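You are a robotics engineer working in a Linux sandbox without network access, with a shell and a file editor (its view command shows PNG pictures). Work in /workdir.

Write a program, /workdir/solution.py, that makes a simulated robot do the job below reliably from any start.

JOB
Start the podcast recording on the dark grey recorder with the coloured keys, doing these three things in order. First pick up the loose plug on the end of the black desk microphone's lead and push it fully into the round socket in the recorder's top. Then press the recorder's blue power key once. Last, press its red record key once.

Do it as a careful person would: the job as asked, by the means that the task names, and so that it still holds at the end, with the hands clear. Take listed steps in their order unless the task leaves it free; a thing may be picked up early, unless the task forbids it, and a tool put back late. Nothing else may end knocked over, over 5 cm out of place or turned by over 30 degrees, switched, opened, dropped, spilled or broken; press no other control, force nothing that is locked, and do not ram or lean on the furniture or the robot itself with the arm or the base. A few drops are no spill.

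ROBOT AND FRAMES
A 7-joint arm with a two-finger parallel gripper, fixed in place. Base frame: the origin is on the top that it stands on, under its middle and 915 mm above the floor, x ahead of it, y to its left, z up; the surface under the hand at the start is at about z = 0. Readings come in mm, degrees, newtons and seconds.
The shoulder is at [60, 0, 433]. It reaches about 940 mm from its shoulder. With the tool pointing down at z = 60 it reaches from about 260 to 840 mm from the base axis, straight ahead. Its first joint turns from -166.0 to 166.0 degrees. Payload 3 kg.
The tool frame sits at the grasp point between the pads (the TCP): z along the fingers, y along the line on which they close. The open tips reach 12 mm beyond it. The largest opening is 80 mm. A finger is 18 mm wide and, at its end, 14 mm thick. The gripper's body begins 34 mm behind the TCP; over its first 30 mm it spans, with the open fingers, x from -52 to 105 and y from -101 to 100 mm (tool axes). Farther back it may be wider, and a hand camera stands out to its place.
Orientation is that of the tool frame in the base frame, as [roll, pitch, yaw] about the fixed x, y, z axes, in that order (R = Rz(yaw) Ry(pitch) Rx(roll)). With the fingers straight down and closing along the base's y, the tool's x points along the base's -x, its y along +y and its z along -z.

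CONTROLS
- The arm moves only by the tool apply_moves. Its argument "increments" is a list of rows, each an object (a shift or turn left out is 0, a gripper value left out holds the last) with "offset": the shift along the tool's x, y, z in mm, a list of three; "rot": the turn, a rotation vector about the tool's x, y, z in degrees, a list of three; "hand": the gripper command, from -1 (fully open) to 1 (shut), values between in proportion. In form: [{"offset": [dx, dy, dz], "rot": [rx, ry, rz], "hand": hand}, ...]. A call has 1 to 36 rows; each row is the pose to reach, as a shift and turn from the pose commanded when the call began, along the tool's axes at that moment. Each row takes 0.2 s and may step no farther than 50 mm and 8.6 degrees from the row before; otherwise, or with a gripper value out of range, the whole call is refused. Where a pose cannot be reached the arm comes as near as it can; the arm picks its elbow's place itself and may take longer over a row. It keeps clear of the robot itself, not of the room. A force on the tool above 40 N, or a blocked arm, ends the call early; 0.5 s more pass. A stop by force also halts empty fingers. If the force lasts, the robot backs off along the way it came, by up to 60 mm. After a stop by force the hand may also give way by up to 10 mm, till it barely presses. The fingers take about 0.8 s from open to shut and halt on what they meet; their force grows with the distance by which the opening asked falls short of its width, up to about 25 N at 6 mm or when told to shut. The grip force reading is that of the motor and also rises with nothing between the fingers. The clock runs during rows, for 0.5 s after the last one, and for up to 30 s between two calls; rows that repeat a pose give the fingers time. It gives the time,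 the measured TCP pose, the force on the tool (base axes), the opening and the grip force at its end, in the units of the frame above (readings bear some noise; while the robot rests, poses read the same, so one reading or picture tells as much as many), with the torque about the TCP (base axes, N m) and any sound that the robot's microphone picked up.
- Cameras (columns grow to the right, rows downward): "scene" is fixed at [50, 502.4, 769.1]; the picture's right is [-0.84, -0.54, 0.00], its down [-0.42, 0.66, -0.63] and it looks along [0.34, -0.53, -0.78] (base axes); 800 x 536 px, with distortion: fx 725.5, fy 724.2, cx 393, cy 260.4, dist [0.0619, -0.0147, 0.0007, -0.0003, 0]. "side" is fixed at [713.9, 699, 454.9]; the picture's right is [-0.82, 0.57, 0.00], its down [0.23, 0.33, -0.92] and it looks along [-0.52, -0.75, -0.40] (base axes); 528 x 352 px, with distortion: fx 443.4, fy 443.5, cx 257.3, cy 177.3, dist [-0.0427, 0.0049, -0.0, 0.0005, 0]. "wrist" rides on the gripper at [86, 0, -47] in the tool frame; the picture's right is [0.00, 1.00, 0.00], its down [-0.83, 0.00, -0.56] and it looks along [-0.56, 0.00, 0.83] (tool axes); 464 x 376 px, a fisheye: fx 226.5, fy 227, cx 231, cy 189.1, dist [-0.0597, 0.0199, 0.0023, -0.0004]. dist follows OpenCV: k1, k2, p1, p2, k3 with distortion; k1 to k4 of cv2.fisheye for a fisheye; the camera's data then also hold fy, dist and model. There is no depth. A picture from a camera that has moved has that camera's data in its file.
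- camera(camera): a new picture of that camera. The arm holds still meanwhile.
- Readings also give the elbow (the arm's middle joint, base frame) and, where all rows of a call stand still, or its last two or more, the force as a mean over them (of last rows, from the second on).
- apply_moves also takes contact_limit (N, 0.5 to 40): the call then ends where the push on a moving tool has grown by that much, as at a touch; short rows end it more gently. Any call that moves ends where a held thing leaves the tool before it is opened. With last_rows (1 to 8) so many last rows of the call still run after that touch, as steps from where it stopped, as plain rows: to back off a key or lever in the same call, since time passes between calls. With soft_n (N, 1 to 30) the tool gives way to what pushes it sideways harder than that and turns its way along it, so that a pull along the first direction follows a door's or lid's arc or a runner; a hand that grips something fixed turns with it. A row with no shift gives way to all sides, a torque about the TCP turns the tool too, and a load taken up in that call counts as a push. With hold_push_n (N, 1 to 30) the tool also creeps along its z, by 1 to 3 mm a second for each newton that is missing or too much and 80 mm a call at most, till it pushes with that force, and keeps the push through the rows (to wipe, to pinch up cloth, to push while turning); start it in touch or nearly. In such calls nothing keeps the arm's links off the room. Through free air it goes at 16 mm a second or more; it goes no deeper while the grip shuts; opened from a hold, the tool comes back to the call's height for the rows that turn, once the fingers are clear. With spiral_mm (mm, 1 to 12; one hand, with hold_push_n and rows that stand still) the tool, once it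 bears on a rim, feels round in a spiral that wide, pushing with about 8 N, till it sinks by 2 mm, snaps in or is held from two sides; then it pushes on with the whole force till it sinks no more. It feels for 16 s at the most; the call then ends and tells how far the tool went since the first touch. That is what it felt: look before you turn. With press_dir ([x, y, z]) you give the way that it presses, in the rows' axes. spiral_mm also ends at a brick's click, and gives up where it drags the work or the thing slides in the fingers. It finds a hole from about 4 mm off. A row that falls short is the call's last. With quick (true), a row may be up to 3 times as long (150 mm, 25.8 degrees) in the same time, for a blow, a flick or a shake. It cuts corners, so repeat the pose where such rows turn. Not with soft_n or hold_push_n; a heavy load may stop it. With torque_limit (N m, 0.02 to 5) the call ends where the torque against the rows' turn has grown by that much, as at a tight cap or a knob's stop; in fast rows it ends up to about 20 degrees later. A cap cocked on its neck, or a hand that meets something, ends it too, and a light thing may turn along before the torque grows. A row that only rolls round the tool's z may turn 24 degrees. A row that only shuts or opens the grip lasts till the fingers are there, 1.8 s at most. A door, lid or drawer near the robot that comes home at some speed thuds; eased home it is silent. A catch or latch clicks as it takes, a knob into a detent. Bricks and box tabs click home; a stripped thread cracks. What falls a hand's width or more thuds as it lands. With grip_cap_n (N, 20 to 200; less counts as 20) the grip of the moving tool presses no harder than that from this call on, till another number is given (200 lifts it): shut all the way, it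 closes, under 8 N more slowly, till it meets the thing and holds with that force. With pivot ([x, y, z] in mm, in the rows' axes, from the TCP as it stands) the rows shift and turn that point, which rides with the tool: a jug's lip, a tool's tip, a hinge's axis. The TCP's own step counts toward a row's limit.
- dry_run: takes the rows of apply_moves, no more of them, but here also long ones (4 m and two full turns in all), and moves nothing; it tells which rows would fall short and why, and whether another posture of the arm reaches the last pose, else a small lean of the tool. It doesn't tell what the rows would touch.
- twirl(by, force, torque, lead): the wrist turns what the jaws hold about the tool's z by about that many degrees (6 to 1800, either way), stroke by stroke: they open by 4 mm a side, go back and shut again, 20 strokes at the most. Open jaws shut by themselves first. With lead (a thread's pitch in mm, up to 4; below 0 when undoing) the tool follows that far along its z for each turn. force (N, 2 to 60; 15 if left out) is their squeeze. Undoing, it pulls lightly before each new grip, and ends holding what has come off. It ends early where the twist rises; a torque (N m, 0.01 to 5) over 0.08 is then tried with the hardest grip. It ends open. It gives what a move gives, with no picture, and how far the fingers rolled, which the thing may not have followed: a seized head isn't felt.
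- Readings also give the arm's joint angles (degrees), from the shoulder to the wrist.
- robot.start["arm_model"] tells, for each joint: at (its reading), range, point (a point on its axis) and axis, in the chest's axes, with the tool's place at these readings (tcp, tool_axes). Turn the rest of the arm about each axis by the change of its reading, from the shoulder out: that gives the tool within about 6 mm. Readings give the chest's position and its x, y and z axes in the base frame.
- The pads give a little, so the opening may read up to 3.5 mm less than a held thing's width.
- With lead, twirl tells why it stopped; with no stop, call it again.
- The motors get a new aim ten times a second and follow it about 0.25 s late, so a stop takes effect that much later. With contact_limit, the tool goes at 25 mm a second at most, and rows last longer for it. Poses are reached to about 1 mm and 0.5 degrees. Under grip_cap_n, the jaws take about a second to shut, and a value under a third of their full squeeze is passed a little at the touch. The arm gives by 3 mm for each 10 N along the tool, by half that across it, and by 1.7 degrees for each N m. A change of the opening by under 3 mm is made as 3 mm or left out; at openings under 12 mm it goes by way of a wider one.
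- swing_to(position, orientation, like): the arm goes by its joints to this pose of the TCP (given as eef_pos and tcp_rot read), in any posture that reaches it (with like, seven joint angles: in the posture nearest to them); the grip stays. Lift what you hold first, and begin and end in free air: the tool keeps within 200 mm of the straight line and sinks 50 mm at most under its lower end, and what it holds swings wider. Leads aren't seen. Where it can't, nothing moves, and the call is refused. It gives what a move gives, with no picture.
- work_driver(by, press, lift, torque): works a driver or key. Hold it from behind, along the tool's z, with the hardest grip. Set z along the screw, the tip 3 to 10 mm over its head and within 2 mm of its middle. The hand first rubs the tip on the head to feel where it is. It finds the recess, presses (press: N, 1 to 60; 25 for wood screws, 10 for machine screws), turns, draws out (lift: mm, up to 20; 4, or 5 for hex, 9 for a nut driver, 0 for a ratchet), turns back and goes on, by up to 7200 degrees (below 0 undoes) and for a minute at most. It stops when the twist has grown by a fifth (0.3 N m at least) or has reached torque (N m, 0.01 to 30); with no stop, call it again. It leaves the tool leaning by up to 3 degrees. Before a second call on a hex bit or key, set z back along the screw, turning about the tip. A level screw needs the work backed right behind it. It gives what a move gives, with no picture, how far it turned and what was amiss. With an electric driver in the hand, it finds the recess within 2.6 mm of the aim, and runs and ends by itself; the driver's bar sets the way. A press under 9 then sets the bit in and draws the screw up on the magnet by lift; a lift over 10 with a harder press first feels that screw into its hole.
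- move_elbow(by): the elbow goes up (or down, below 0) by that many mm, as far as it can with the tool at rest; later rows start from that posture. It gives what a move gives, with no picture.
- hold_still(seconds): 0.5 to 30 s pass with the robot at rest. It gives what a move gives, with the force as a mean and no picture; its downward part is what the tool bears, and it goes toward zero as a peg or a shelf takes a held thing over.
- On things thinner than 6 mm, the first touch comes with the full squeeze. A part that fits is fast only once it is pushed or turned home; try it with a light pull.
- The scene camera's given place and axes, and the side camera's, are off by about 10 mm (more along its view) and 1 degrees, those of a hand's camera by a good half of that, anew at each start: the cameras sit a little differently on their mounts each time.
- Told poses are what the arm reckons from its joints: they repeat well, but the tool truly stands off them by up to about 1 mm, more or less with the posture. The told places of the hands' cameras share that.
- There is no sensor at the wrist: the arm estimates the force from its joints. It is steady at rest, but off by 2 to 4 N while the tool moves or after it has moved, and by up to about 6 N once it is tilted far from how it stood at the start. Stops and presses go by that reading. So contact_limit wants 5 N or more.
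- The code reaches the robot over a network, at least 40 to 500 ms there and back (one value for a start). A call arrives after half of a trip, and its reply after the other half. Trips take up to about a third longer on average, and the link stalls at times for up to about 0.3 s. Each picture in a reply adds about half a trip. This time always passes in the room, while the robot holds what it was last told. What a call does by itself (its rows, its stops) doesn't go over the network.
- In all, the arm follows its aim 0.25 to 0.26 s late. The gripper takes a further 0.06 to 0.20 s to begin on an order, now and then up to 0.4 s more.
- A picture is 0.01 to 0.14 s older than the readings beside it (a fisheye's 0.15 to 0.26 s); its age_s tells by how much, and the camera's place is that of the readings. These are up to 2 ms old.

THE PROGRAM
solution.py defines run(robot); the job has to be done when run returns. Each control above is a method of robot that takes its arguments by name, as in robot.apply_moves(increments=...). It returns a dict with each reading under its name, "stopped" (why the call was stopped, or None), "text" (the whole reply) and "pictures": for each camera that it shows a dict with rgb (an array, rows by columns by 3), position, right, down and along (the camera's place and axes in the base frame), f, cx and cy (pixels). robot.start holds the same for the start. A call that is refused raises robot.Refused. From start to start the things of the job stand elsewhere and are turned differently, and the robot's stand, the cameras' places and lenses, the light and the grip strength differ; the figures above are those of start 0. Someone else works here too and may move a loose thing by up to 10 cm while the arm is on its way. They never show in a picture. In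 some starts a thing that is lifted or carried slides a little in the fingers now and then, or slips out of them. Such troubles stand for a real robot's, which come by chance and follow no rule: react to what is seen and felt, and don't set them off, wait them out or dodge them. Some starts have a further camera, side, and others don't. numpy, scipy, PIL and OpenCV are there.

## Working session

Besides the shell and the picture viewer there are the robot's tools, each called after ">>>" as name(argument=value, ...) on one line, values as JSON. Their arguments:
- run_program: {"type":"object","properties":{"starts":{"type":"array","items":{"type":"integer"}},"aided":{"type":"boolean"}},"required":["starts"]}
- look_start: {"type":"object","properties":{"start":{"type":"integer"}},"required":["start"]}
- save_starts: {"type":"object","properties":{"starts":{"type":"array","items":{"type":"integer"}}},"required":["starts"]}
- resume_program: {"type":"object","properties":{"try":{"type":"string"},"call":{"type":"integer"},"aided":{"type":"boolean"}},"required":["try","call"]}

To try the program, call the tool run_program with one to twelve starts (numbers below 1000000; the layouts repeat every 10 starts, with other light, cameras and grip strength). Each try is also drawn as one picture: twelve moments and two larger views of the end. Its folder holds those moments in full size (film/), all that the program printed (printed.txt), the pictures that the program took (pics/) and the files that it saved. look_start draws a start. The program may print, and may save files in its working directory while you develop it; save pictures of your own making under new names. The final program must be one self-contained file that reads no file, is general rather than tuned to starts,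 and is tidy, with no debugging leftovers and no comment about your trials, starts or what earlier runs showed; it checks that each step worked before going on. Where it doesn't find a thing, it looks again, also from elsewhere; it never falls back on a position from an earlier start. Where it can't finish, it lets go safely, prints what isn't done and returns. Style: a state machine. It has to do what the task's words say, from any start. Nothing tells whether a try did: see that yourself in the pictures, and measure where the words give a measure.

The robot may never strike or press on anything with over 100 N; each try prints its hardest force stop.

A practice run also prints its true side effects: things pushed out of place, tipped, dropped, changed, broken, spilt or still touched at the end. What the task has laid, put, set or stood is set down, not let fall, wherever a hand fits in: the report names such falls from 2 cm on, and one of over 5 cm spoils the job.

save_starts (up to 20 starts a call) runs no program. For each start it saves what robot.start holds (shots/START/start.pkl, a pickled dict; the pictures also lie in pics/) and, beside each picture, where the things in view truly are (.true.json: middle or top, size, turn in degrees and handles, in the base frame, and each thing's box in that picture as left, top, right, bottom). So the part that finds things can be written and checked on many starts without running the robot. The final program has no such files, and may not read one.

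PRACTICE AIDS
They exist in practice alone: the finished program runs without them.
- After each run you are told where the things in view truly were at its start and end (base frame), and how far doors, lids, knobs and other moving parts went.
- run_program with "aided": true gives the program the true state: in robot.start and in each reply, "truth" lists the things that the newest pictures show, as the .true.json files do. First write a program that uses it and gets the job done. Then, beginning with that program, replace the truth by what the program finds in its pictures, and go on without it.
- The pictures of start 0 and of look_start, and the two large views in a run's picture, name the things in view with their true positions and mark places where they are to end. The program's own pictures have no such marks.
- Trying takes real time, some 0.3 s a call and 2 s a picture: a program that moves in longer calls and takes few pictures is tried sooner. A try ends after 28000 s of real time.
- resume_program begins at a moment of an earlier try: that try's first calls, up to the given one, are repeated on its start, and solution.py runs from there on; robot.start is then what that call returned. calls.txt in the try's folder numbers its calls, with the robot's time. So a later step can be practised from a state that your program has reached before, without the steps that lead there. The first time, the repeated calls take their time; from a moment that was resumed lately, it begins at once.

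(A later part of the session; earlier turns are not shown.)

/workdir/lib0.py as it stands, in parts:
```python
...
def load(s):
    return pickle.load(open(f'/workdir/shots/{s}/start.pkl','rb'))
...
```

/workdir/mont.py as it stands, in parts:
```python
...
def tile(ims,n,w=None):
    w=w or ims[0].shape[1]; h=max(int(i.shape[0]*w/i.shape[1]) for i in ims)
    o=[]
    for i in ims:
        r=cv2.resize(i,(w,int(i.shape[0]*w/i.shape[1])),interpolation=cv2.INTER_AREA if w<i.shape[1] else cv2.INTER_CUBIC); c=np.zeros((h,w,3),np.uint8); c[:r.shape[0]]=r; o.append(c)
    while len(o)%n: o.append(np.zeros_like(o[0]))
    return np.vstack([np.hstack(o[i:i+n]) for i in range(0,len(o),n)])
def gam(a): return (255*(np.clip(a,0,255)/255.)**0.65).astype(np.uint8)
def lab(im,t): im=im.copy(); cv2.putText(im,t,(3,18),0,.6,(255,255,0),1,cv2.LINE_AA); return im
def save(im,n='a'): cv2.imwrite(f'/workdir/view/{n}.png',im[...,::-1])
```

```bash
cd /workdir && cat src/2_vision.py
```

```text
# ------------------------------------------------------------------------------------------ vision

class View:
    """One picture with its camera; a hand camera's view also knows the tool's pose and opening."""

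    def __init__(self, camera, picture, mount=None, opening=None):
        self.camera = camera
        self.lens = picture
        self.rgb = picture["rgb"].astype(np.float32)
        self.grey = self.rgb.mean(axis=2)
        self.shade = np.log(cv2.GaussianBlur(self.grey, (0, 0), 0.8) + 8)
        left, _, right = np.linalg.svd(np.array([picture["right"], picture["down"], picture["along"]]).T)
        self.told = Pose(np.array(picture["position"], float), left @ right)
        self.p, self.R = self.told
        self.opening = opening
        self.tool = None
        if mount is not None:
            tool_axes = self.told.R @ mount.R.T
            self.tool = Pose(self.told.p - tool_axes @ mount.p, tool_axes)

    def correct(self, error):
        """Allow for the camera's error on its mount: a shift and a turn in the camera's own axes."""
        self.p = self.told.p + self.told.R @ error[:3]
        self.R = self.told.R @ turn(error[3:])

    def project(self, points):
        x, y, z = np.moveaxis((points - self.p) @ self.R, -1, 0)
        k = self.lens.get("dist", np.zeros(5))
        if self.lens.get("model") == "fisheye":
            r = np.maximum(np.hypot(x, y), 1e-9)
            angle = np.minimum(np.arctan2(r, z), 1.5)
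            a2 = angle * angle
            scale = angle * (1 + a2 * (k[0] + a2 * (k[1] + a2 * (k[2] + a2 * k[3])))) / r
            u, v = x * scale, y * scale
        else:
            z = np.maximum(z, 1e-3)
            a, b = np.clip(x / z, -1.2, 1.2), np.clip(y / z, -1.2, 1.2)
            r2 = a * a + b * b
            scale = 1 + r2 * (k[0] + r2 * (k[1] + r2 * k[4]))
            u = a * scale + 2 * k[2] * a * b + k[3] * (r2 + 2 * a * a)
            v = b * scale + k[2] * (r2 + 2 * b * b) + 2 * k[3] * a * b
        focal_y = self.lens.get("fy", self.lens["f"])
        return np.stack([self.lens["f"] * u + self.lens["cx"], focal_y * v + self.lens["cy"]], axis=-1)

    def sample(self, image, points):
        """The image's values at these points in space."""
        pixels = self.project(points).astype(np.float32).reshape(-1, 2)
        count = len(pixels)
        block = np.resize(pixels, (count // 1024 + 1, 1024, 2))
        values = cv2.remap(image, block, None, cv2.INTER_LINEAR, borderMode=cv2.BORDER_REPLICATE)
        return values.reshape(-1, *image.shape[2:])[:count].reshape(points.shape[:-1] + image.shape[2:])

    def sees(self, points):
        """Whether the points lie in the picture and, for a hand camera, not behind the hand."""
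        rows, columns = self.grey.shape
        u, v = np.moveaxis(self.project(points), -1, 0)
        seen = (u > 3) & (u < columns - 4) & (v > 3) & (v < rows - 4)
        if self.lens.get("model") == "fisheye":
            seen &= np.hypot(u - self.lens["cx"], v - self.lens["cy"]) < 0.5 * columns - 12
        if self.tool is not None:
            eye = (self.p - self.tool.p) @ self.tool.R
            ray = (points - self.p) @ self.tool.R
            seen &= ray[..., 2] > -0.3 * ray[..., 0]
            for face_x in (9.0, -9.0):
                share = (face_x - eye[0]) / np.minimum(ray[..., 0], -1e-6)
                aside = np.abs(eye[1] + share * ray[..., 1]) - self.opening / 2
                ahead = eye[2] + share * ray[..., 2]
                seen &= ~((share < 1.15) & (ahead < 14) & (aside > -1.5) & (aside < 20 - 0.5 * ahead))
        return seen


def desk_grid(centre, half, step):
    steps = np.arange(-half, half + 1e-6, step)
    x, y = np.meshgrid(centre[0] + steps, centre[1] + steps)
    return np.stack([x, y, np.zeros_like(x)], axis=-1)


def peaks(score, spacing, count):
    """The indices of the highest local maxima of a map, best first."""
    score = score.astype(np.float32)
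    rows, columns = np.nonzero((score >= widen(score, spacing)) & (score > 0))
    found = []
    for i in np.argsort(-score[rows, columns]):
        if all(max(abs(rows[i] - r), abs(columns[i] - c)) > spacing for r, c in found):
            found.append((rows[i], columns[i]))
            if len(found) == count:
                break
    return found


def widen(score, cells):
    return cv2.dilate(score.astype(np.float32), np.ones((2 * cells + 1, 2 * cells + 1), np.uint8))


def spot_recorder(view, centre=(150, 0), half=900):
    """The recorder's rough place from the pattern of its four coloured keys, or None."""
    step = 3.0
    grid = desk_grid(centre, half, step) + KEY_Z * UP
    balance = np.median(view.rgb[view.grey > 20], axis=0)
    top = view.sample(view.rgb, grid) * (balance.mean() / balance).astype(np.float32)
    red, green, blue = np.moveaxis(top / (top.mean(axis=2, keepdims=True) + 25), -1, 0) * view.sees(grid)
    colours = {"power": np.minimum(blue - red, 2 * (blue - green)),
               "record": red - np.maximum(green, blue) - np.abs(green - blue),
               "play": 1.5 * (green - np.maximum(red, blue)),
               "erase": np.minimum(red, green) - blue - 0.5 * np.abs(red - green)}
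    maps, spots = {}, {}
    for name, colour in colours.items():
        colour = np.maximum(colour, 0).astype(np.float32)
        blob = cv2.GaussianBlur(colour, (0, 0), 7 / step) - cv2.GaussianBlur(colour, (0, 0), 20 / step)
        maps[name] = np.clip(widen(blob, 1) / 0.08, 0, 1) + 0.3 * np.clip(blob / 0.3, 0, 1)
        spots[name] = [grid[index][:2] for index in peaks(blob, 5, 8)]

    best_score, best = 3.0, None
    for first, second in itertools.combinations(colours, 2):
        span = np.subtract(KEYS[second], KEYS[first])
        for a, b in itertools.product(spots[first], spots[second]):
            if abs(np.linalg.norm(b - a) / np.linalg.norm(span) - 1) > 0.18:
                continue
            yaw = bearing_of(b - a) - bearing_of(span)
            middle = turn([0, 0, yaw])[:2, :2] @ np.add(KEYS[first], KEYS[second]) / 2
            guess = Recorder(*((a + b) / 2 - middle), yaw)
            cells = [np.clip(np.round((guess.key(name) - grid[0, 0])[1::-1] / step), 0, len(grid) - 1).astype(int)
                     for name in colours]
            score = sum(maps[name][tuple(cell)] for name, cell in zip(colours, cells))
            if score > best_score:
                best_score, best = score, guess
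    return best


def edge_along(profiles, offsets, sigma):
    """The place and steepness of the steepest rise in each profile."""
    spacing = offsets[1] - offsets[0]
    slope = gaussian_filter1d(profiles, sigma / spacing, axis=-1, order=1, mode="nearest") / spacing
    index = slope.argmax(axis=-1)
    steepness = slope.max(axis=-1)
    near = np.abs(offsets - offsets[index][:, None]) < 3 * sigma
    weight = np.maximum(slope - 0.6 * steepness[:, None], 0) * near
    place = (weight * offsets).sum(axis=-1) / (weight.sum(axis=-1) + 1e-9)
    return place, np.where((index > 1) & (index < len(offsets) - 2), steepness, 0)


def measure_keys(view, recorder):
    """The pixel at the middle of each key whose round edge shows well."""
    spokes = level(np.arange(0, 360, 7.5))
    vividness = 2 * view.rgb.max(axis=2) - view.rgb.min(axis=2)
    pixels = {}
    for name in KEYS:
        centre = recorder.key(name)
        if not view.sees(centre + KEY_RADIUS * spokes).all():
            continue
        share = 0
        for reach in (6, 3, 2):
            offsets = np.arange(-reach, reach + 0.01, 0.2)
            profiles = view.sample(vividness, centre + spokes[:, None] * (KEY_RADIUS + offsets)[:, None])
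            place, steepness = edge_along(-profiles, offsets, 0.5)
            good = steepness > max(0.4 * np.median(steepness), 2)
            if good.sum() < 20:
                share = 0
                break
            edge = (spokes * (KEY_RADIUS + place)[:, None])[good, :2]
            fit = least_squares(lambda c: np.linalg.norm(edge - c[:2], axis=1) - c[2], [0, 0, KEY_RADIUS],
                                loss="cauchy", f_scale=0.4)
            centre = centre + [fit.x[0], fit.x[1], 0]
            share = np.sum(np.abs(fit.fun) < 0.7) / len(spokes) if abs(fit.x[2] - KEY_RADIUS) < 1.2 else 0
        if share > 0.55:
            pixels[name] = view.project(centre)
    return pixels


def fit_recorder(sightings, recorder, errors, cameras=()):
    """Fit the recorder's place to sighted keys, and with it the mounting errors of the named cameras.

    Returns the recorder, all cameras' errors, and the largest mean misfit of a view in pixels.
    """
    def unpack(x):
        fitted = dict(errors, **{name: x[4 + 6 * i:10 + 6 * i] for i, name in enumerate(cameras)})
        return Recorder(*x[:3]), fitted

    def misfits(x):
        place, fitted = unpack(x)
        for view, pixels in sightings:
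            view.correct(fitted.get(view.camera, np.zeros(6)))
            keys = np.array([place.key(name) for name in pixels]) + (x[3] - 0.5) * UP
            yield view.project(keys) - np.array(list(pixels.values()))

    def residuals(x):
        spreads = [[5] * 3 + [0.6] * 3 if name == "wrist" else [12] * 3 + [1] * 3 for name in cameras]
        prior = x[3:] / np.concatenate([[0.4], *spreads])
        return np.concatenate([m.ravel() / 0.3 for m in misfits(x)] + [prior])

    start = np.concatenate([recorder.origin[:2], [recorder.yaw, 0], np.zeros(6 * len(cameras))])
    x = least_squares(residuals, least_squares(residuals, start).x, loss="soft_l1", f_scale=2).x
    return (*unpack(x), max(np.linalg.norm(m, axis=1).mean() for m in misfits(x)))


def outline(eye, shape, feet, axes):
    """Points on a round body's outline as seen from the eye, for many poses at once.

    Returns the points, their outward directions across the line of sight, the places on the axis
    that they belong to, and whether each exists. The order is left side, right side, foot.
    """
    feet, axes = feet[..., None, :], axes[..., None, :]
    height, radius, slope = np.array(shape.stations, float).T
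    above = dot(eye - feet, axes)
    across = eye - feet - above[..., None] * axes
    toward = unit(across)
    side = np.cross(axes, toward)
    cosine = (radius + slope * (above - height)) / np.linalg.norm(across, axis=-1)
    exists = np.abs(cosine) < 0.9
    cosine = np.clip(cosine, -0.9, 0.9)[..., None]
    spine = feet + height[:, None] * axes
    points, normals = [], []
    for sign in (1, -1):
        radial = cosine * toward + sign * np.sqrt(1 - cosine ** 2) * side
        points.append(spine + radius[:, None] * radial)
        normals.append(unit(radial - slope[:, None] * axes))
    arc = np.radians(np.linspace(-60, 60, 7))[:, None]
    radial = np.sign(above)[..., None] * np.cos(arc) * toward + np.sin(arc) * side
    rim = feet + shape.foot_radius * radial
    normal = unit(np.cross(np.cross(axes, radial), rim - eye))
    points.append(rim)
    normals.append(normal * np.sign(dot(normal, radial - axes))[..., None])
    spines = [spine, spine, (feet + rim) / 2 + 4 * axes]
    exist = [exists, exists, np.ones(rim.shape[:-1], bool)]
    return (*(np.concatenate(part, axis=-2) for part in (points, normals, spines)), np.concatenate(exist, axis=-1))


def darkness(view, shape, feet, axes, margin):
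    """How well a dark body in each pose explains the picture, from 0 to 1."""
    points, normals, spines, exists = outline(view.p, shape, feet, np.broadcast_to(axes, feet.shape))
    outside = points + margin * normals
    inside = (2 * view.sample(view.shade, points - margin * normals) + view.sample(view.shade, spines)) / 3
    contrast = np.clip((view.sample(view.shade, outside) - inside) / 0.45, -0.3, 1)
    seen = exists & view.sees(outside)
    count = len(shape.stations)
    parts = np.stack([(contrast * seen)[..., part].sum(axis=-1) / np.maximum(seen[..., part].sum(axis=-1), 5)
                      for part in (slice(count), slice(count, 2 * count), slice(2 * count, None))])
    return np.maximum(0.5 * (parts.mean(axis=0) + parts.min(axis=0)), 0)


def find_microphone(views, recorder):
    """The middle of the microphone's base, which stands within its lead's reach of the socket, or None."""
    grid = desk_grid(recorder.point(*SOCKET, 0), LEAD_LENGTH, 8)
    free = box_distance(recorder.local(grid)[..., :2], -RECORDER_HALF, RECORDER_HALF) > 35
    scores = np.array([darkness(view, MICROPHONE, grid, UP, 6) * free for view in views])
    total = sum(widen(score, 1) + 0.3 * score for score in scores)
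    for best in peaks(total, 5, 1):
        if total[best] > 0.9:
            return grid[best]
    return None


def plug_candidates(views, recorder, microphone, centre, half, axes, count):
    """The likeliest poses of a plug that rests on the desk or the recorder, best first."""
    grid = desk_grid(centre, half, 4)
    grid[..., 2] = recorder.floor_under(grid)
    distance = np.linalg.norm((grid - microphone)[..., :2], axis=-1)
    free = (distance > MICROPHONE.foot_radius) & (distance < LEAD_LENGTH + 60)
    free &= np.linalg.norm(recorder.local(grid)[..., :2] - SOCKET, axis=-1) > 14
    totals = []
    for axis in axes:
        feet = grid + rest_height(axis) * UP - 0.5 * PLUG_LENGTH * axis * [1, 1, 0]
        total = np.zeros(free.shape)
        for view in views:
            seen = free & view.sees(feet)
            score = np.zeros(free.shape)
            score[seen] = darkness(view, PLUG, feet[seen], axis, 3.5)
            total += score if view.tool is not None else widen(score, 1)
        totals.append(total)
    best, which = np.max(totals, axis=0), np.argmax(totals, axis=0)
    found = []
    for index in peaks(best, 6, count):
        axis = axes[which[index]]
        foot = grid[index] + rest_height(axis) * UP - 0.5 * PLUG_LENGTH * axis * [1, 1, 0]
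        found.append(Plug(foot, axis, best[index]))
    return found


def rest_height(axis):
    """How high the middle of the plug's foot is when its rim touches the ground."""
    return PLUG_RADIUS * math.hypot(axis[0], axis[1])


def fit_plug(views, guess, prior, reaches=(5, 3, 2, 1.5, 1.5)):
    """Fit the plug's outline to the edges in the views; prior(foot, axis) gives further residuals."""
    foot, axis = guess.foot, guess.axis
    quality = 0.0
    for reach in reaches:
        offsets = np.arange(-reach - 0.6, reach + 0.61, 0.15)
        anchors, normals, edges, visible = [], [], [], 0
        for view in views:
            points, normal, _, exists = outline(view.p, PLUG, foot, axis)
            along = np.cross(normal, unit(points - view.p))
            lines = points[:, None] + normal[:, None] * offsets[:, None]
            profiles = np.mean([view.sample(view.grey, lines + s * along[:, None]) for s in (-1, 0, 1)], axis=0)
            pixel = np.linalg.norm(foot - view.p) / view.lens["f"]
            place, steepness = edge_along(profiles, offsets, max(0.4, 0.8 * pixel))
            seen = exists & view.sees(points + normal)
            good = seen & (steepness * max(pixel, 0.6) > 0.035 * (profiles.mean(axis=1) + 10))
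            visible += seen.sum()
            anchors.append(points[good])
            normals.append(normal[good])
            edges.append(place[good])
        anchors, normals, edges = map(np.concatenate, (anchors, normals, edges))
        if len(edges) < 6:
            return Plug(foot, axis, 0.0)
        swings = np.linalg.svd(axis[None])[2][1:]

        def residuals(x):
            rotation = turn(x[3:] @ swings)
            moved = foot + x[:3] + (anchors - foot) @ rotation.T
            return np.concatenate([(dot(moved - anchors, normals) - edges) / 0.3, prior(foot + x[:3], rotation @ axis)])

        def loss(squares):
            robust = np.arange(len(squares)) < len(edges)
            z = squares * robust / reach
            return np.array([np.where(robust, reach * np.log1p(z), squares), 1 / (1 + z), robust / -reach / (1 + z) ** 2])

        fit = least_squares(residuals, np.zeros(5), loss=loss, max_nfev=20)
        foot, axis = foot + fit.x[:3], turn(fit.x[3:] @ swings) @ axis
        quality = np.sum(np.abs(fit.fun[:len(edges)]) < 2.5) / max(visible, 14 * len(views))
    return Plug(foot, axis, quality)


def fit_resting_plug(views, guess, recorder):
    """The pose of a plug whose foot touches the desk or the recorder."""
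    floor = recorder.floor_under(guess.foot)

    def prior(foot, axis):
        return np.concatenate([[(foot[2] - floor - rest_height(axis)) / 1.0], (axis - guess.axis) / 0.3])

    return fit_plug(views, guess, prior)


def fit_held_plug(view, grip):
    """The pose of the plug between the pads, in the tool's frame; grip is how it sat there before."""
    tool = view.tool
    pitches = math.degrees(math.atan2(grip.axis[0], -grip.axis[2])) + np.arange(-36, 37, 4)
    pivot = grip.foot + 26 * grip.axis
    pitch, aside, slide = (g.ravel() for g in np.meshgrid(pitches, np.arange(-9, 9.1, 1.5), np.arange(-5, 14, 1.0)))
    axes = np.stack([np.sin(np.radians(pitch)), 0 * pitch, -np.cos(np.radians(pitch))], axis=-1)
    feet = pivot * [1, 0, 1] + aside[:, None] * np.cross(axes, [0, 1, 0]) - (26 + slide[:, None]) * axes
    score = darkness(view, PLUG, tool.p + feet @ tool.R.T, axes @ tool.R.T, 1.2)
    score -= 0.02 * ((aside / 5) ** 2 + (slide / 5) ** 2 + ((pitch - pitches.mean()) / 18) ** 2)

    def prior(foot, axis):
        foot, axis = (foot - tool.p) @ tool.R, axis @ tool.R
        shift = foot + 26 * axis - pivot
        return np.concatenate([[foot[1] / 0.7, axis[1] / 0.02], shift / 3, (axis - grip.axis) / 0.2])

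    best = score.argmax()
    plug = fit_plug([view], Plug(tool.p + tool.R @ feet[best], tool.R @ axes[best], 0), prior, (2, 1.5, 1.2, 1.2))
    return Plug((plug.foot - tool.p) @ tool.R, plug.axis @ tool.R, plug.quality)


def ridge(view, points, tangents):
    """How much each point looks like a piece of lead that runs along its tangent, from 0 to 1."""
    across = unit(np.cross(tangents, points - view.p)) * (LEAD_RADIUS + 3.5)
    beside = np.minimum(view.sample(view.shade, points + across), view.sample(view.shade, points - across))
    return np.clip((beside - view.sample(view.shade, points)) / 0.3, 0, 1) * view.sees(points)


def lead_bearing(views, plug):
    """The bearing in which the lead bends away from the top of a standing plug, or None."""
    options = np.meshgrid(np.arange(0, 360, 6), (12, 17, 23, 30, 40), (60, 80, 100, 120), (-0.5, 0, 0.5))
    bearing, radius, bend, drift = (g.ravel()[:, None] for g in options)
    length = np.arange(2, 76, 4.0)
    angle = np.minimum(length / radius, np.radians(bend))[..., None]
    outward = level(bearing + drift * (length - 35))
    tangents = unit(np.cos(angle) * plug.axis + np.sin(angle) * outward)
    points = plug.foot + PLUG_LENGTH * plug.axis + 4 * np.cumsum(tangents, axis=1)
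    score = np.mean([ridge(view, points, tangents).mean(axis=1) for view in views], axis=0)
    best = score.argmax()
    return bearing_of(points[best, 10] - points[best, 0]) if score[best] > 0.2 else None
```

```bash
cd /workdir && cat dev/base.py dev/e3.py t3.py t5.py lib0.py mont.py
```

```text
import numpy as np, cv2, pickle, math
from scipy.spatial.transform import Rotation as Rot

def Rz(a): return Rot.from_euler('z',a,degrees=True).as_matrix()
def Ry(a): return Rot.from_euler('y',a,degrees=True).as_matrix()
def Rx(a): return Rot.from_euler('x',a,degrees=True).as_matrix()
DOWN=np.diag([-1.,1,-1])
def down(yaw,tilt=0): return Rz(yaw)@DOWN@Ry(tilt)
class Arm:
    def __init__(s,robot):
        s.r=robot; s.calls=[]; s.take(robot.start); s.sync(); s.hand=-1; s.log=[]
    def take(s,rep):
        s.rep=rep
        if hasattr(s,'calls'): s.calls.append({k:v for k,v in rep.items() if k!='pictures'})
        if 'eef_pos' in rep:
            s.p=np.array(rep['eef_pos'],float); s.R=Rot.from_euler('xyz',rep['tcp_rot'],degrees=True).as_matrix()
        return rep
    def sync(s): s.cp=s.p.copy(); s.cR=s.R.copy()
    def go(s,p=None,R=None,step=30,rstep=7,hand=None,hold=0,**kw):
        p=s.cp if p is None else np.array(p,float); R=s.cR if R is None else R
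        if hand is not None: s.hand=hand
        while True:
            d=s.cR.T@(p-s.cp); rv=Rot.from_matrix(s.cR.T@R).as_rotvec(degrees=True)
            n=max(1,math.ceil(np.linalg.norm(d)/step),math.ceil(np.linalg.norm(rv)/rstep))
            m=min(n,36-hold)
            rows=[dict(offset=(d*(i+1)/n).tolist(),rot=(rv*(i+1)/n).tolist(),hand=s.hand) for i in range(m)]
            if m==n: rows+=[rows[-1]]*hold
            rep=s.take(s.r.apply_moves(increments=rows,**kw))
            s.cp=s.cp+s.cR@d*m/n; s.cR=s.cR@Rot.from_rotvec(rv*m/n,degrees=True).as_matrix()
            if rep['stopped']: print('STOP',rep['stopped']); s.sync(); return rep
            if m==n: return rep
    def shot(s,cam='wrist',tag=''):
        rep=s.r.camera(camera=cam)
        s.log.append(dict(tag=tag,cam=cam,pic=rep['pictures'][cam],p=s.p.copy(),R=s.R.copy(),truth=rep.get('truth'),width=s.rep.get('gripper_width')))
        return rep
    def save(s): pickle.dump(s.log,open('log.pkl','wb')); pickle.dump(s.calls,open('calls.pkl','wb'))
    def show(s,t=''):
        r=s.rep; print(t,'t',r['time_s'],'p',s.p,'cmd',s.cp.round(1),'rot',r['tcp_rot'],'F',r['force'],'T',r['ft_torque'],'w',r['gripper_width'],'ff',r['finger_force'],'st',r['stopped'])
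def things(rep):
    t=rep['truth']
    if isinstance(t,dict): t=t.get('things',t)
    return {x['name']:x for x in t}
TWIST=70; TILT=0
def run(robot):
    a=Arm(robot)
    try: go(a,robot)
    finally: a.save()
def go(a,robot):
    T=things(robot.start)
    c=np.array(T['podcast recorder']['centre']); c[2]=0; ry=T['podcast recorder']['yaw']; Rr=Rz(ry)
    sock=c+Rr@[-90,55,61]; P={}
    def tell(tag,cams=()):
        for cam in cams: rep=a.shot(cam,tag)
        T=things(rep if cams else a.rep); t=T.get('microphone plug'); 
        if t: P.update(t)
        r=a.rep
        print(tag,r['time_s'],a.p,'F',r['force'],'w',r['gripper_width'],r['finger_force'],r.get('heard'),'| plug',t and (t['centre'],t['tilt'],t['yaw'],(a.R.T@(t['centre']-a.p)).round(1)))
    tell('start')
    a.go([*(c+Rr@[0,-80,0])[:2],a.cp[2]]); tell('home',('scene','wrist'))
    plug=np.array(P['centre']); d=c+Rr@[235,30,0]-plug; hook=np.degrees(np.arctan2(d[1],d[0]))
    yaw=(hook+180+10+180)%360-180
    a.go([*plug[:2],plug[2]+130],down(yaw,TILT)); tell('high',('wrist',))
    for i in range(3):
        plug=np.array(P['centre'])
        a.go([*plug[:2],plug[2]+65],hand=.15,hold=2); tell('above',('wrist',))
        if np.linalg.norm(plug-P['centre'])<2: break
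    a.go([*plug[:2],plug[2]+6],step=10,hold=2); tell('around',('wrist',))
    a.go(hand=1,hold=5); tell('grip')
    a.go([*plug[:2],140],step=20); tell('lift',('wrist',))
    a.go([*(sock+Rr@[20,50,0])[:2],140],down(yaw+TWIST,TILT),step=20); tell('rear',('scene',))
    a.go([*sock[:2],110],step=20); tell('over',('wrist',))
    if a.rep['gripper_width']<10:
        a.go(a.cp+[0,0,100],hand=-1); tell('lost',('wrist','scene')); return
    off=np.array(P['centre'])-a.p
    a.go([*(sock-off)[:2],61+25-off[2]+3],step=10,hold=2); tell('near')
    rep=a.take(robot.apply_moves(increments=[dict(hand=1)]*5,hold_push_n=24,spiral_mm=5)); a.sync(); tell('in',('wrist',)); print(rep['text'].split('\n')[12:])
    a.go(hand=0,hold=4); tell('open')
    a.go([*sock[:2],200],step=15); tell('up')
    a.go([*(c+Rr@[-40,-20,0])[:2],220],down(ry+180,10)); tell('end',('wrist','scene'))
import pickle,numpy as np
from scipy.spatial.transform import Rotation as Rot
np.set_printoptions(precision=1,suppress=True,linewidth=150)
class Kin:
    def __init__(s,m,chest):
        s.q0=np.array(m['at']); s.pt=np.array(m['point'])+chest; s.ax=np.array(m['axis']); s.ax/=np.linalg.norm(s.ax,axis=1)[:,None]; s.tcp=np.array(m['tcp'])+chest; s.R=np.array(m['tool_axes']).T; s.rng=np.array(m['range'])
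    def fk(s,q):
        Rs=Rot.from_rotvec(s.ax*(q-s.q0)[:,None],degrees=True).as_matrix()
        R=np.eye(3);t=np.zeros(3);P=[];A=[]
        for i in range(7):
            P.append(R@s.pt[i]+t);A.append(R@s.ax[i])
            t=t+R@(s.pt[i]-Rs[i]@s.pt[i]);R=R@Rs[i]
        return R@s.tcp+t,R@s.R,np.array(P),np.array(A)
    def ik(s,q,p,R,it=4):
        q=q.copy()
        for _ in range(it):
            p0,R0,P,A=s.fk(q)
            J=np.r_[np.cross(A,p0-P).T/1000,A.T]
            e=np.r_[(p-p0)/1000,Rot.from_matrix(R@R0.T).as_rotvec()]
            q+=np.degrees(J.T@np.linalg.solve(J@J.T+1e-4*np.eye(6),e))
        return q
for st in (1,3,5,8):
    C=pickle.load(open(f'runs/004_start{st}/calls.pkl','rb')); k=Kin(C[0]['arm_model'],np.array(C[0]['chest position']))
    pose=lambda c:(np.array(c['eef_pos']),Rot.from_euler('xyz',c['tcp_rot'],degrees=True).as_matrix())
    for a,b in zip(C,C[1:]):
        (p0,R0),(p1,R1)=pose(a),pose(b)
        if np.linalg.norm(p1-p0)<100: continue
        q=np.array(a['joint angles']); rv=Rot.from_matrix(R0.T@R1).as_rotvec()
        for t in np.linspace(0,1,20)[1:]: q=k.ik(q,p0+(p1-p0)*t,R0@Rot.from_rotvec(rv*t).as_matrix())
        qb=np.array(b['joint angles'])
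        print(st,p1,qb,q-qb,k.fk(qb)[0]-p1)
import sys,time,pickle
exec(open('src/1_head.py').read()+open('src/2_vision.py').read())
from lib0 import load,truth
np.set_printoptions(precision=1,suppress=True,linewidth=170)
def mount_of(d):
    v=View('wrist',d['pictures']['wrist']); R=Rotation.from_euler('xyz',d['tcp_rot'],degrees=True).as_matrix()
    return Pose((v.told.p-d['eef_pos'])@R,R.T@v.told.R)
for s in map(int,sys.argv[1:]):
    d=load(s);T={**truth(s%10),**truth(s)}; m=mount_of(d); t0=time.time()
    V=[View(c,p,m if c=='wrist' else None,80) for c,p in d['pictures'].items()]
    tr=T['podcast recorder']; S=[];o=''
    for v in V:
        r=spot_recorder(v)
        if r:
            k=measure_keys(v,r); o+=f' {v.camera}:{(r.origin-tr["centre"])[:2].round()},{wrap(r.yaw-tr["yaw"]):.0f},{len(k)}'
            if len(k)>=3: S.append((v,k)); r0=r
        else: o+=f' {v.camera}:-'
    t1=time.time()
    if not S: print(s,o,'NONE'); continue
    rec,err,mis=fit_recorder(S,r0,{},[v.camera for v,_ in S]); t2=time.time()
    mic=find_microphone(V,rec); t3=time.time()
    tm=Recorder(*tr['centre'][:2],tr['yaw']).point(235,-30,0)
    c=plug_candidates(V,rec,tm,tm,520,[UP],2); t4=time.time()
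    print(s,o,'|',(rec.origin-tr['centre'])[:2],round(mis,2),'mic',None if mic is None else (mic-tm)[:2],'plug',[((x.foot-T['microphone plug']['centre'])[:2].round().tolist(),round(float(x.quality),2)) for x in c])
print(np.diff([t0,t1,t2,t3,t4]))
import pickle, json, numpy as np, cv2
def load(s):
    return pickle.load(open(f'/workdir/shots/{s}/start.pkl','rb'))
def truth(s):
    T={}
    import glob
    for f in glob.glob(f'/workdir/shots/{s}/pics/*.true.json'):
        for t in json.load(open(f))['things']:
            T.setdefault(t['name'],t)
    return T
import pickle,cv2,numpy as np,sys
def tile(ims,n,w=None):
    w=w or ims[0].shape[1]; h=max(int(i.shape[0]*w/i.shape[1]) for i in ims)
    o=[]
    for i in ims:
        r=cv2.resize(i,(w,int(i.shape[0]*w/i.shape[1])),interpolation=cv2.INTER_AREA if w<i.shape[1] else cv2.INTER_CUBIC); c=np.zeros((h,w,3),np.uint8); c[:r.shape[0]]=r; o.append(c)
    while len(o)%n: o.append(np.zeros_like(o[0]))
    return np.vstack([np.hstack(o[i:i+n]) for i in range(0,len(o),n)])
def gam(a): return (255*(np.clip(a,0,255)/255.)**0.65).astype(np.uint8)
def lab(im,t): im=im.copy(); cv2.putText(im,t,(3,18),0,.6,(255,255,0),1,cv2.LINE_AA); return im
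def save(im,n='a'): cv2.imwrite(f'/workdir/view/{n}.png',im[...,::-1])
```

View /workdir/start0/pics/000_scene.png

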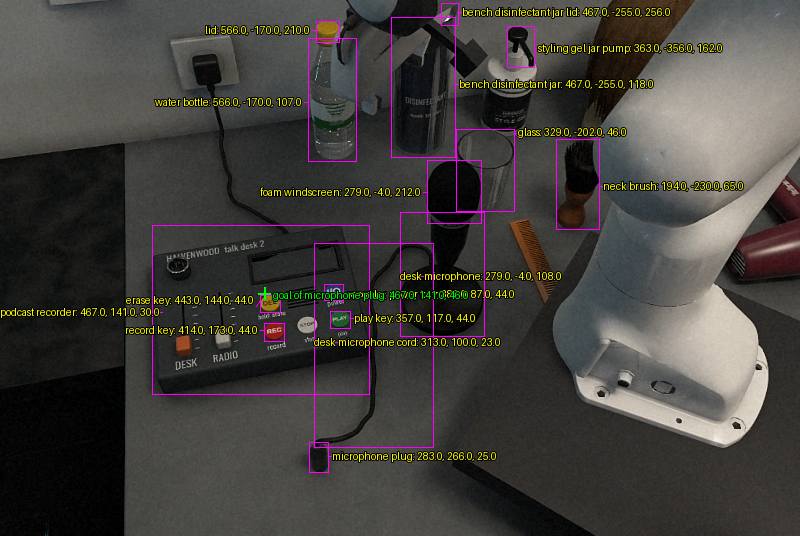

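```bash
cd /workdir && ls runs runs/004_start1 && python3 -c "
import pickle
L=pickle.load(open('runs/004_start1/log.pkl','rb'))
for e in L: print(e['tag'],e['cam'],e['p'],e['width'],[k for k in e['pic']])
C=pickle.load(open('runs/004_start1/calls.pkl','rb'))
print({k:v for k,v in C[0].items() if k not in('text',)})
print(C[-3]['text'])
"
```

```text
runs:
002_start0
003_start0
004_start1
004_start3
004_start5
004_start6
004_start8
004_start9

runs/004_start1:
calls.pkl
calls.txt
film
film.png
log.pkl
pics
printed.txt
solution.py
home scene [445.4 163.4 302.6] 79.9 ['position', 'right', 'down', 'along', 'f', 'cx', 'cy', 'fy', 'dist', 'model', 'age_s', 'rgb']
home wrist [445.4 163.4 302.6] 79.9 ['position', 'right', 'down', 'along', 'f', 'cx', 'cy', 'fy', 'dist', 'model', 'age_s', 'rgb']
high wrist [253.4 249.8 156.5] 79.9 ['position', 'right', 'down', 'along', 'f', 'cx', 'cy', 'fy', 'dist', 'model', 'age_s', 'rgb']
above wrist [253.7 249.7  90.8] 33.8 ['position', 'right', 'down', 'along', 'f', 'cx', 'cy', 'fy', 'dist', 'model', 'age_s', 'rgb']
around wrist [253.6 250.2  32. ] 33.8 ['position', 'right', 'down', 'along', 'f', 'cx', 'cy', 'fy', 'dist', 'model', 'age_s', 'rgb']
lift wrist [253.3 249.1 139.4] 18.4 ['position', 'right', 'down', 'along', 'f', 'cx', 'cy', 'fy', 'dist', 'model', 'age_s', 'rgb']
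rear scene [625.4  81.  139.9] 18.4 ['position', 'right', 'down', 'along', 'f', 'cx', 'cy', 'fy', 'dist', 'model', 'age_s', 'rgb']
over wrist [605.1 130.4 110. ] 18.4 ['position', 'right', 'down', 'along', 'f', 'cx', 'cy', 'fy', 'dist', 'model', 'age_s', 'rgb']
in wrist [603.1 131.4  78.3] 18.4 ['position', 'right', 'down', 'along', 'f', 'cx', 'cy', 'fy', 'dist', 'model', 'age_s', 'rgb']
end wrist [516.2 148.7 219.3] 40.3 ['position', 'right', 'down', 'along', 'f', 'cx', 'cy', 'fy', 'dist', 'model', 'age_s', 'rgb']
end scene [516.2 148.7 219.3] 40.3 ['position', 'right', 'down', 'along', 'f', 'cx', 'cy', 'fy', 'dist', 'model', 'age_s', 'rgb']
{'stopped': None, 'time_s': 0.0, 'eef_pos': [480.9, -65.5, 302.6], 'tcp_rot': [-180.0, 0.0, 180.0], 'force': [0.0, 0.0, 0.0], 'ft_torque': [0.0, 0.0, 0.0], 'gripper_width': 79.9, 'finger_force': 0.1, 'joint angles': [15.9, -9.6, -25.4, 150.0, -6.6, 38.9, -4.0], 'elbow': [90.0, -28.0, 757.0], 'chest position': [0.1, 0.1, 432.9], 'chest axes': [[1.0, 0.0002, 0.0], [-0.0002, 1.0, 0.0], [0.0, 0.0, 1.0]], 'truth': [{'name': 'microphone plug', 'centre': [254.0, 250.0, 26.0], 'size': [19.0, 19.0, 50.0], 'yaw': -165.0, 'tilt': 4, 'foot_top_z': [0.0, 51.0]}, {'name': 'podcast recorder', 'centre': [502.0, 106.0, 30.0], 'size': [250.0, 190.0, 61.0], 'yaw': -135.0, 'tilt': 0, 'foot_top_z': [0.0, 61.0]}, {'name': 'recorder power key', 'centre': [422.0, 52.0, 44.0], 'handles': [[422.0, 52.0, 46.0]], 'moves': 'slides', 'axis': [0.0, 0.0, -1.0], 'now': -0.0, 'shut_open': [0.0, 2.0]}, {'name': 'record key', 'centre': [449.0, 138.0, 44.0], 'handles': [[449.0, 138.0, 46.0]], 'moves': 'slides', 'axis': [0.0, 0.0, -1.0], 'now': -0.0, 'shut_open': [0.0, 2.0]}, {'name': 'foam windscreen', 'centre': [315.0, -39.0, 212.0], 'size': [58.0, 56.0, 50.0], 'yaw':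 -135.0, 'tilt': 0, 'foot_top_z': [187.0, 237.0]}, {'name': 'lid', 'centre': [601.0, -205.0, 210.0], 'size': [32.0, 32.0, 13.0], 'yaw': -135.0, 'tilt': 0, 'foot_top_z': [204.0, 217.0]}, {'name': 'bench disinfectant jar lid', 'centre': [502.0, -290.0, 256.0], 'size': [90.0, 90.0, 58.0], 'yaw': -135.0, 'tilt': 0, 'foot_top_z': [227.0, 285.0], 'handles': [[502.0, -290.0, 279.0]]}, {'name': 'desk microphone', 'centre': [315.0, -39.0, 108.0], 'size': [110.0, 110.0, 215.0], 'yaw': -135.0, 'tilt': 0, 'foot_top_z': [0.0, 215.0]}, {'name': 'water bottle', 'centre': [601.0, -205.0, 107.0], 'size': [64.0, 64.0, 213.0], 'yaw': -135.0, 'tilt': 0, 'foot_top_z': [0.0, 213.0]}, {'name': 'bench disinfectant jar', 'centre': [502.0, -290.0, 118.0], 'size': [84.0, 84.0, 235.0], 'yaw': -135.0, 'tilt': 0, 'foot_top_z': [0.0, 235.0]}, {'name': 'play key', 'centre': [392.0, 81.0, 44.0], 'handles': [[392.0, 81.0, 46.0]], 'moves': 'slides', 'axis': [0.0, 0.0, -1.0], 'now': -0.0, 'shut_open': [0.0, 2.0]}, {'name': 'erase key', 'centre': [479.0, 108.0, 44.0], 'handles': [[479.0, 108.0, 46.0]], 'moves': 'slides', 'axis': [0.0, 0.0, -1.0], 'now': -0.0, 'shut_open': [0.0, 2.0]}, {'name': 'stop key', 'centre': [421.0, 110.0, 44.0], 'handles': [[421.0, 110.0, 46.0]], 'moves': 'slides', 'axis': [0.0, 0.0, -1.0], 'now': -0.0, 'shut_open': [0.0, 2.0]}, {'name': 'podcast recorder plug', 'centre': [769.0, -133.0, 130.0], 'size': [36.0, 40.0, 43.0], 'yaw': -135.0, 'tilt': 90, 'foot_top_z': [110.0, 150.0]}, {'name': 'glass', 'centre': [364.0, -237.0, 46.0], 'size': [80.0, 78.0, 92.0], 'yaw': -135.0, 'tilt': 0, 'foot_top_z': [0.0, 92.0]}, {'name': 'podcast recorder cord', 'centre': [679.0, -66.0, 20.0], 'corners': [[762.0, -126.0, 50.0], [762.0, -126.0, 57.0], [536.0, 2.0, 21.0], [536.0, 2.0, 21.0]], 'top_z': 100.0}],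 'arm_model': {'at': [15.95, -9.63, -25.44, 150.01, -6.58, 38.88, -4.04], 'range': [[-164.0, 164.0], [-99.0, 99.0], [-164.0, 164.0], [6.0, 174.0], [-164.0, 164.0], [-33.0, 179.0], [-209.0, 119.0]], 'point': [[60.0, 0.0, 0.0], [60.0, 0.0, 0.0], [9.1, -14.5, 311.6], [89.5, -28.4, 324.0], [393.0, -59.4, 76.6], [393.0, -59.4, 76.6], [480.8, -65.6, -30.3]], 'axis': [[0.0, 0.0, 1.0], [-0.2748, 0.9615, 0.0], [-0.1609, -0.046, 0.9859], [0.1591, 0.9846, 0.0719], [0.6263, -0.0443, -0.7783], [0.0705, 0.9975, -0.0001], [0.0002, -0.0001, -1.0]], 'slides': [False, False, False, False, False, False, False], 'tcp': [480.8, -65.6, -130.3], 'tool_axes': [[-1.0, 0.0, -0.0002], [0.0, 1.0, -0.0001], [0.0002, -0.0001, -1.0]]}}
time_s: 29.8
eef_pos: [604.0, 131.0, 79.4]
tcp_rot: [180.0, -0.7, 7.0]
force: [0.4, -1.2, 4.2]
mean force: [-0.11, -1.06, 3.57]
ft_torque: [0.01, -0.05, -0.11]
gripper_width: 40.3
finger_force: 0.0
joint angles: [-0.3, 41.1, 11.4, 120.2, -22.3, 19.9, -157.6]
elbow: [328.9, 15.0, 618.0]
joints allow a turn about the tool's z of: [330.0, -70.0]
chest position: [0.1, 0.1, 432.9]
chest axes: [[1.0, 0.0, 0.0001], [0.0, 1.0, 0.0], [-0.0001, 0.0, 1.0]]
```

View /workdir/runs/004_start1/film.png

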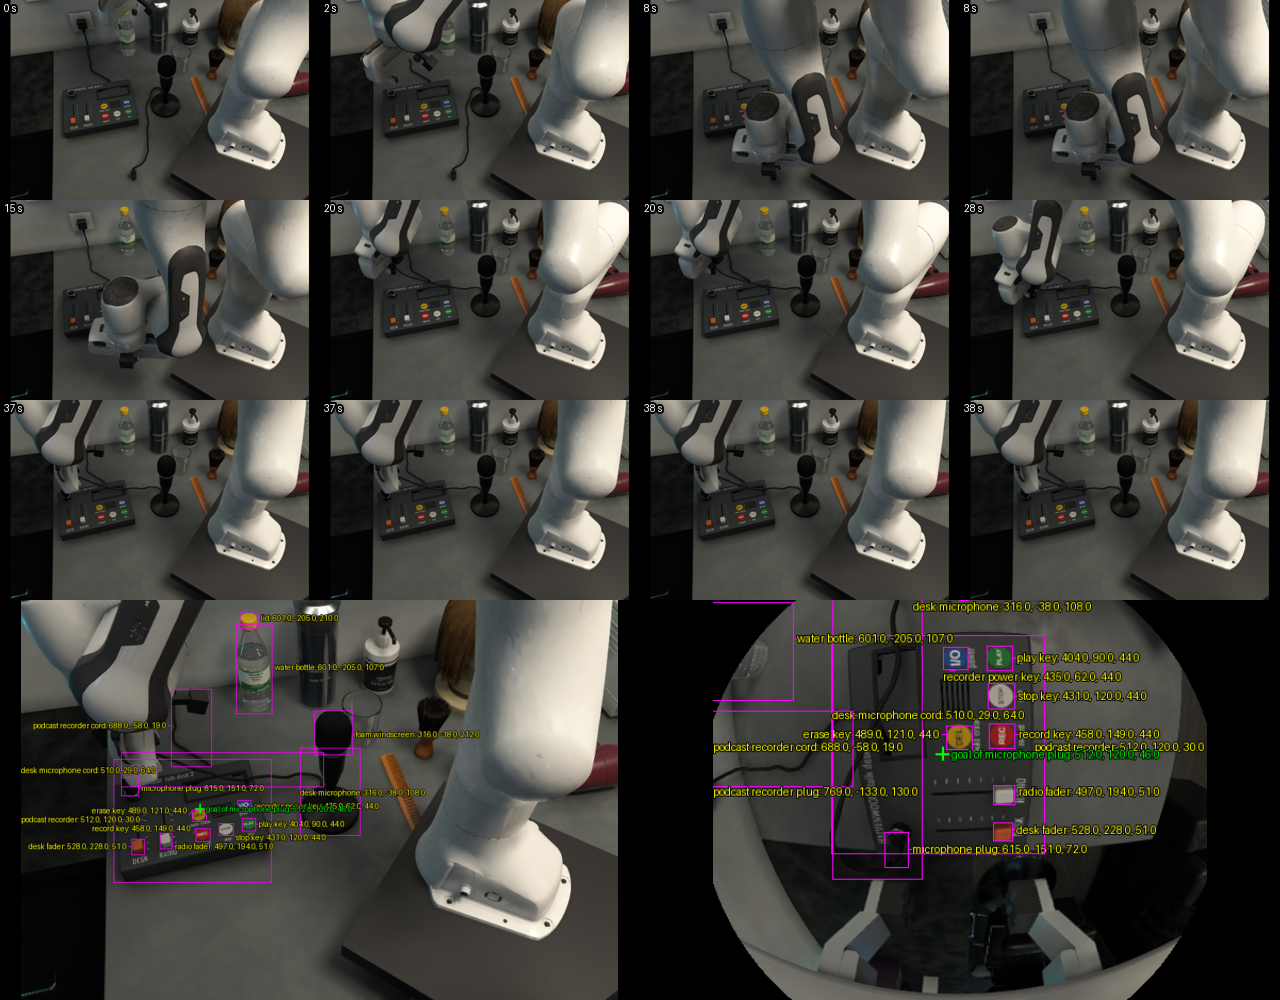

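```bash
cd /workdir && cat > t6.py <<'EOF'
import sys,time,pickle
exec(open('src/1_head.py').read()+open('src/2_vision.py').read())
from mont import *
np.set_printoptions(precision=1,suppress=True,linewidth=170)
ims=[]
for s in (1,3,5,6,8,9):
    L=pickle.load(open(f'runs/004_start{s}/log.pkl','rb'))
    for e in L:
        if e['cam']=='wrist' and e['tag'] in('high','above','lift','over'): ims.append(lab(gam(e['pic']['rgb']),f"{s} {e['tag']}"))
save(tile(ims[:24],6,320),'a')
EOF
python3 t6.py
```

```text
(no output)
```

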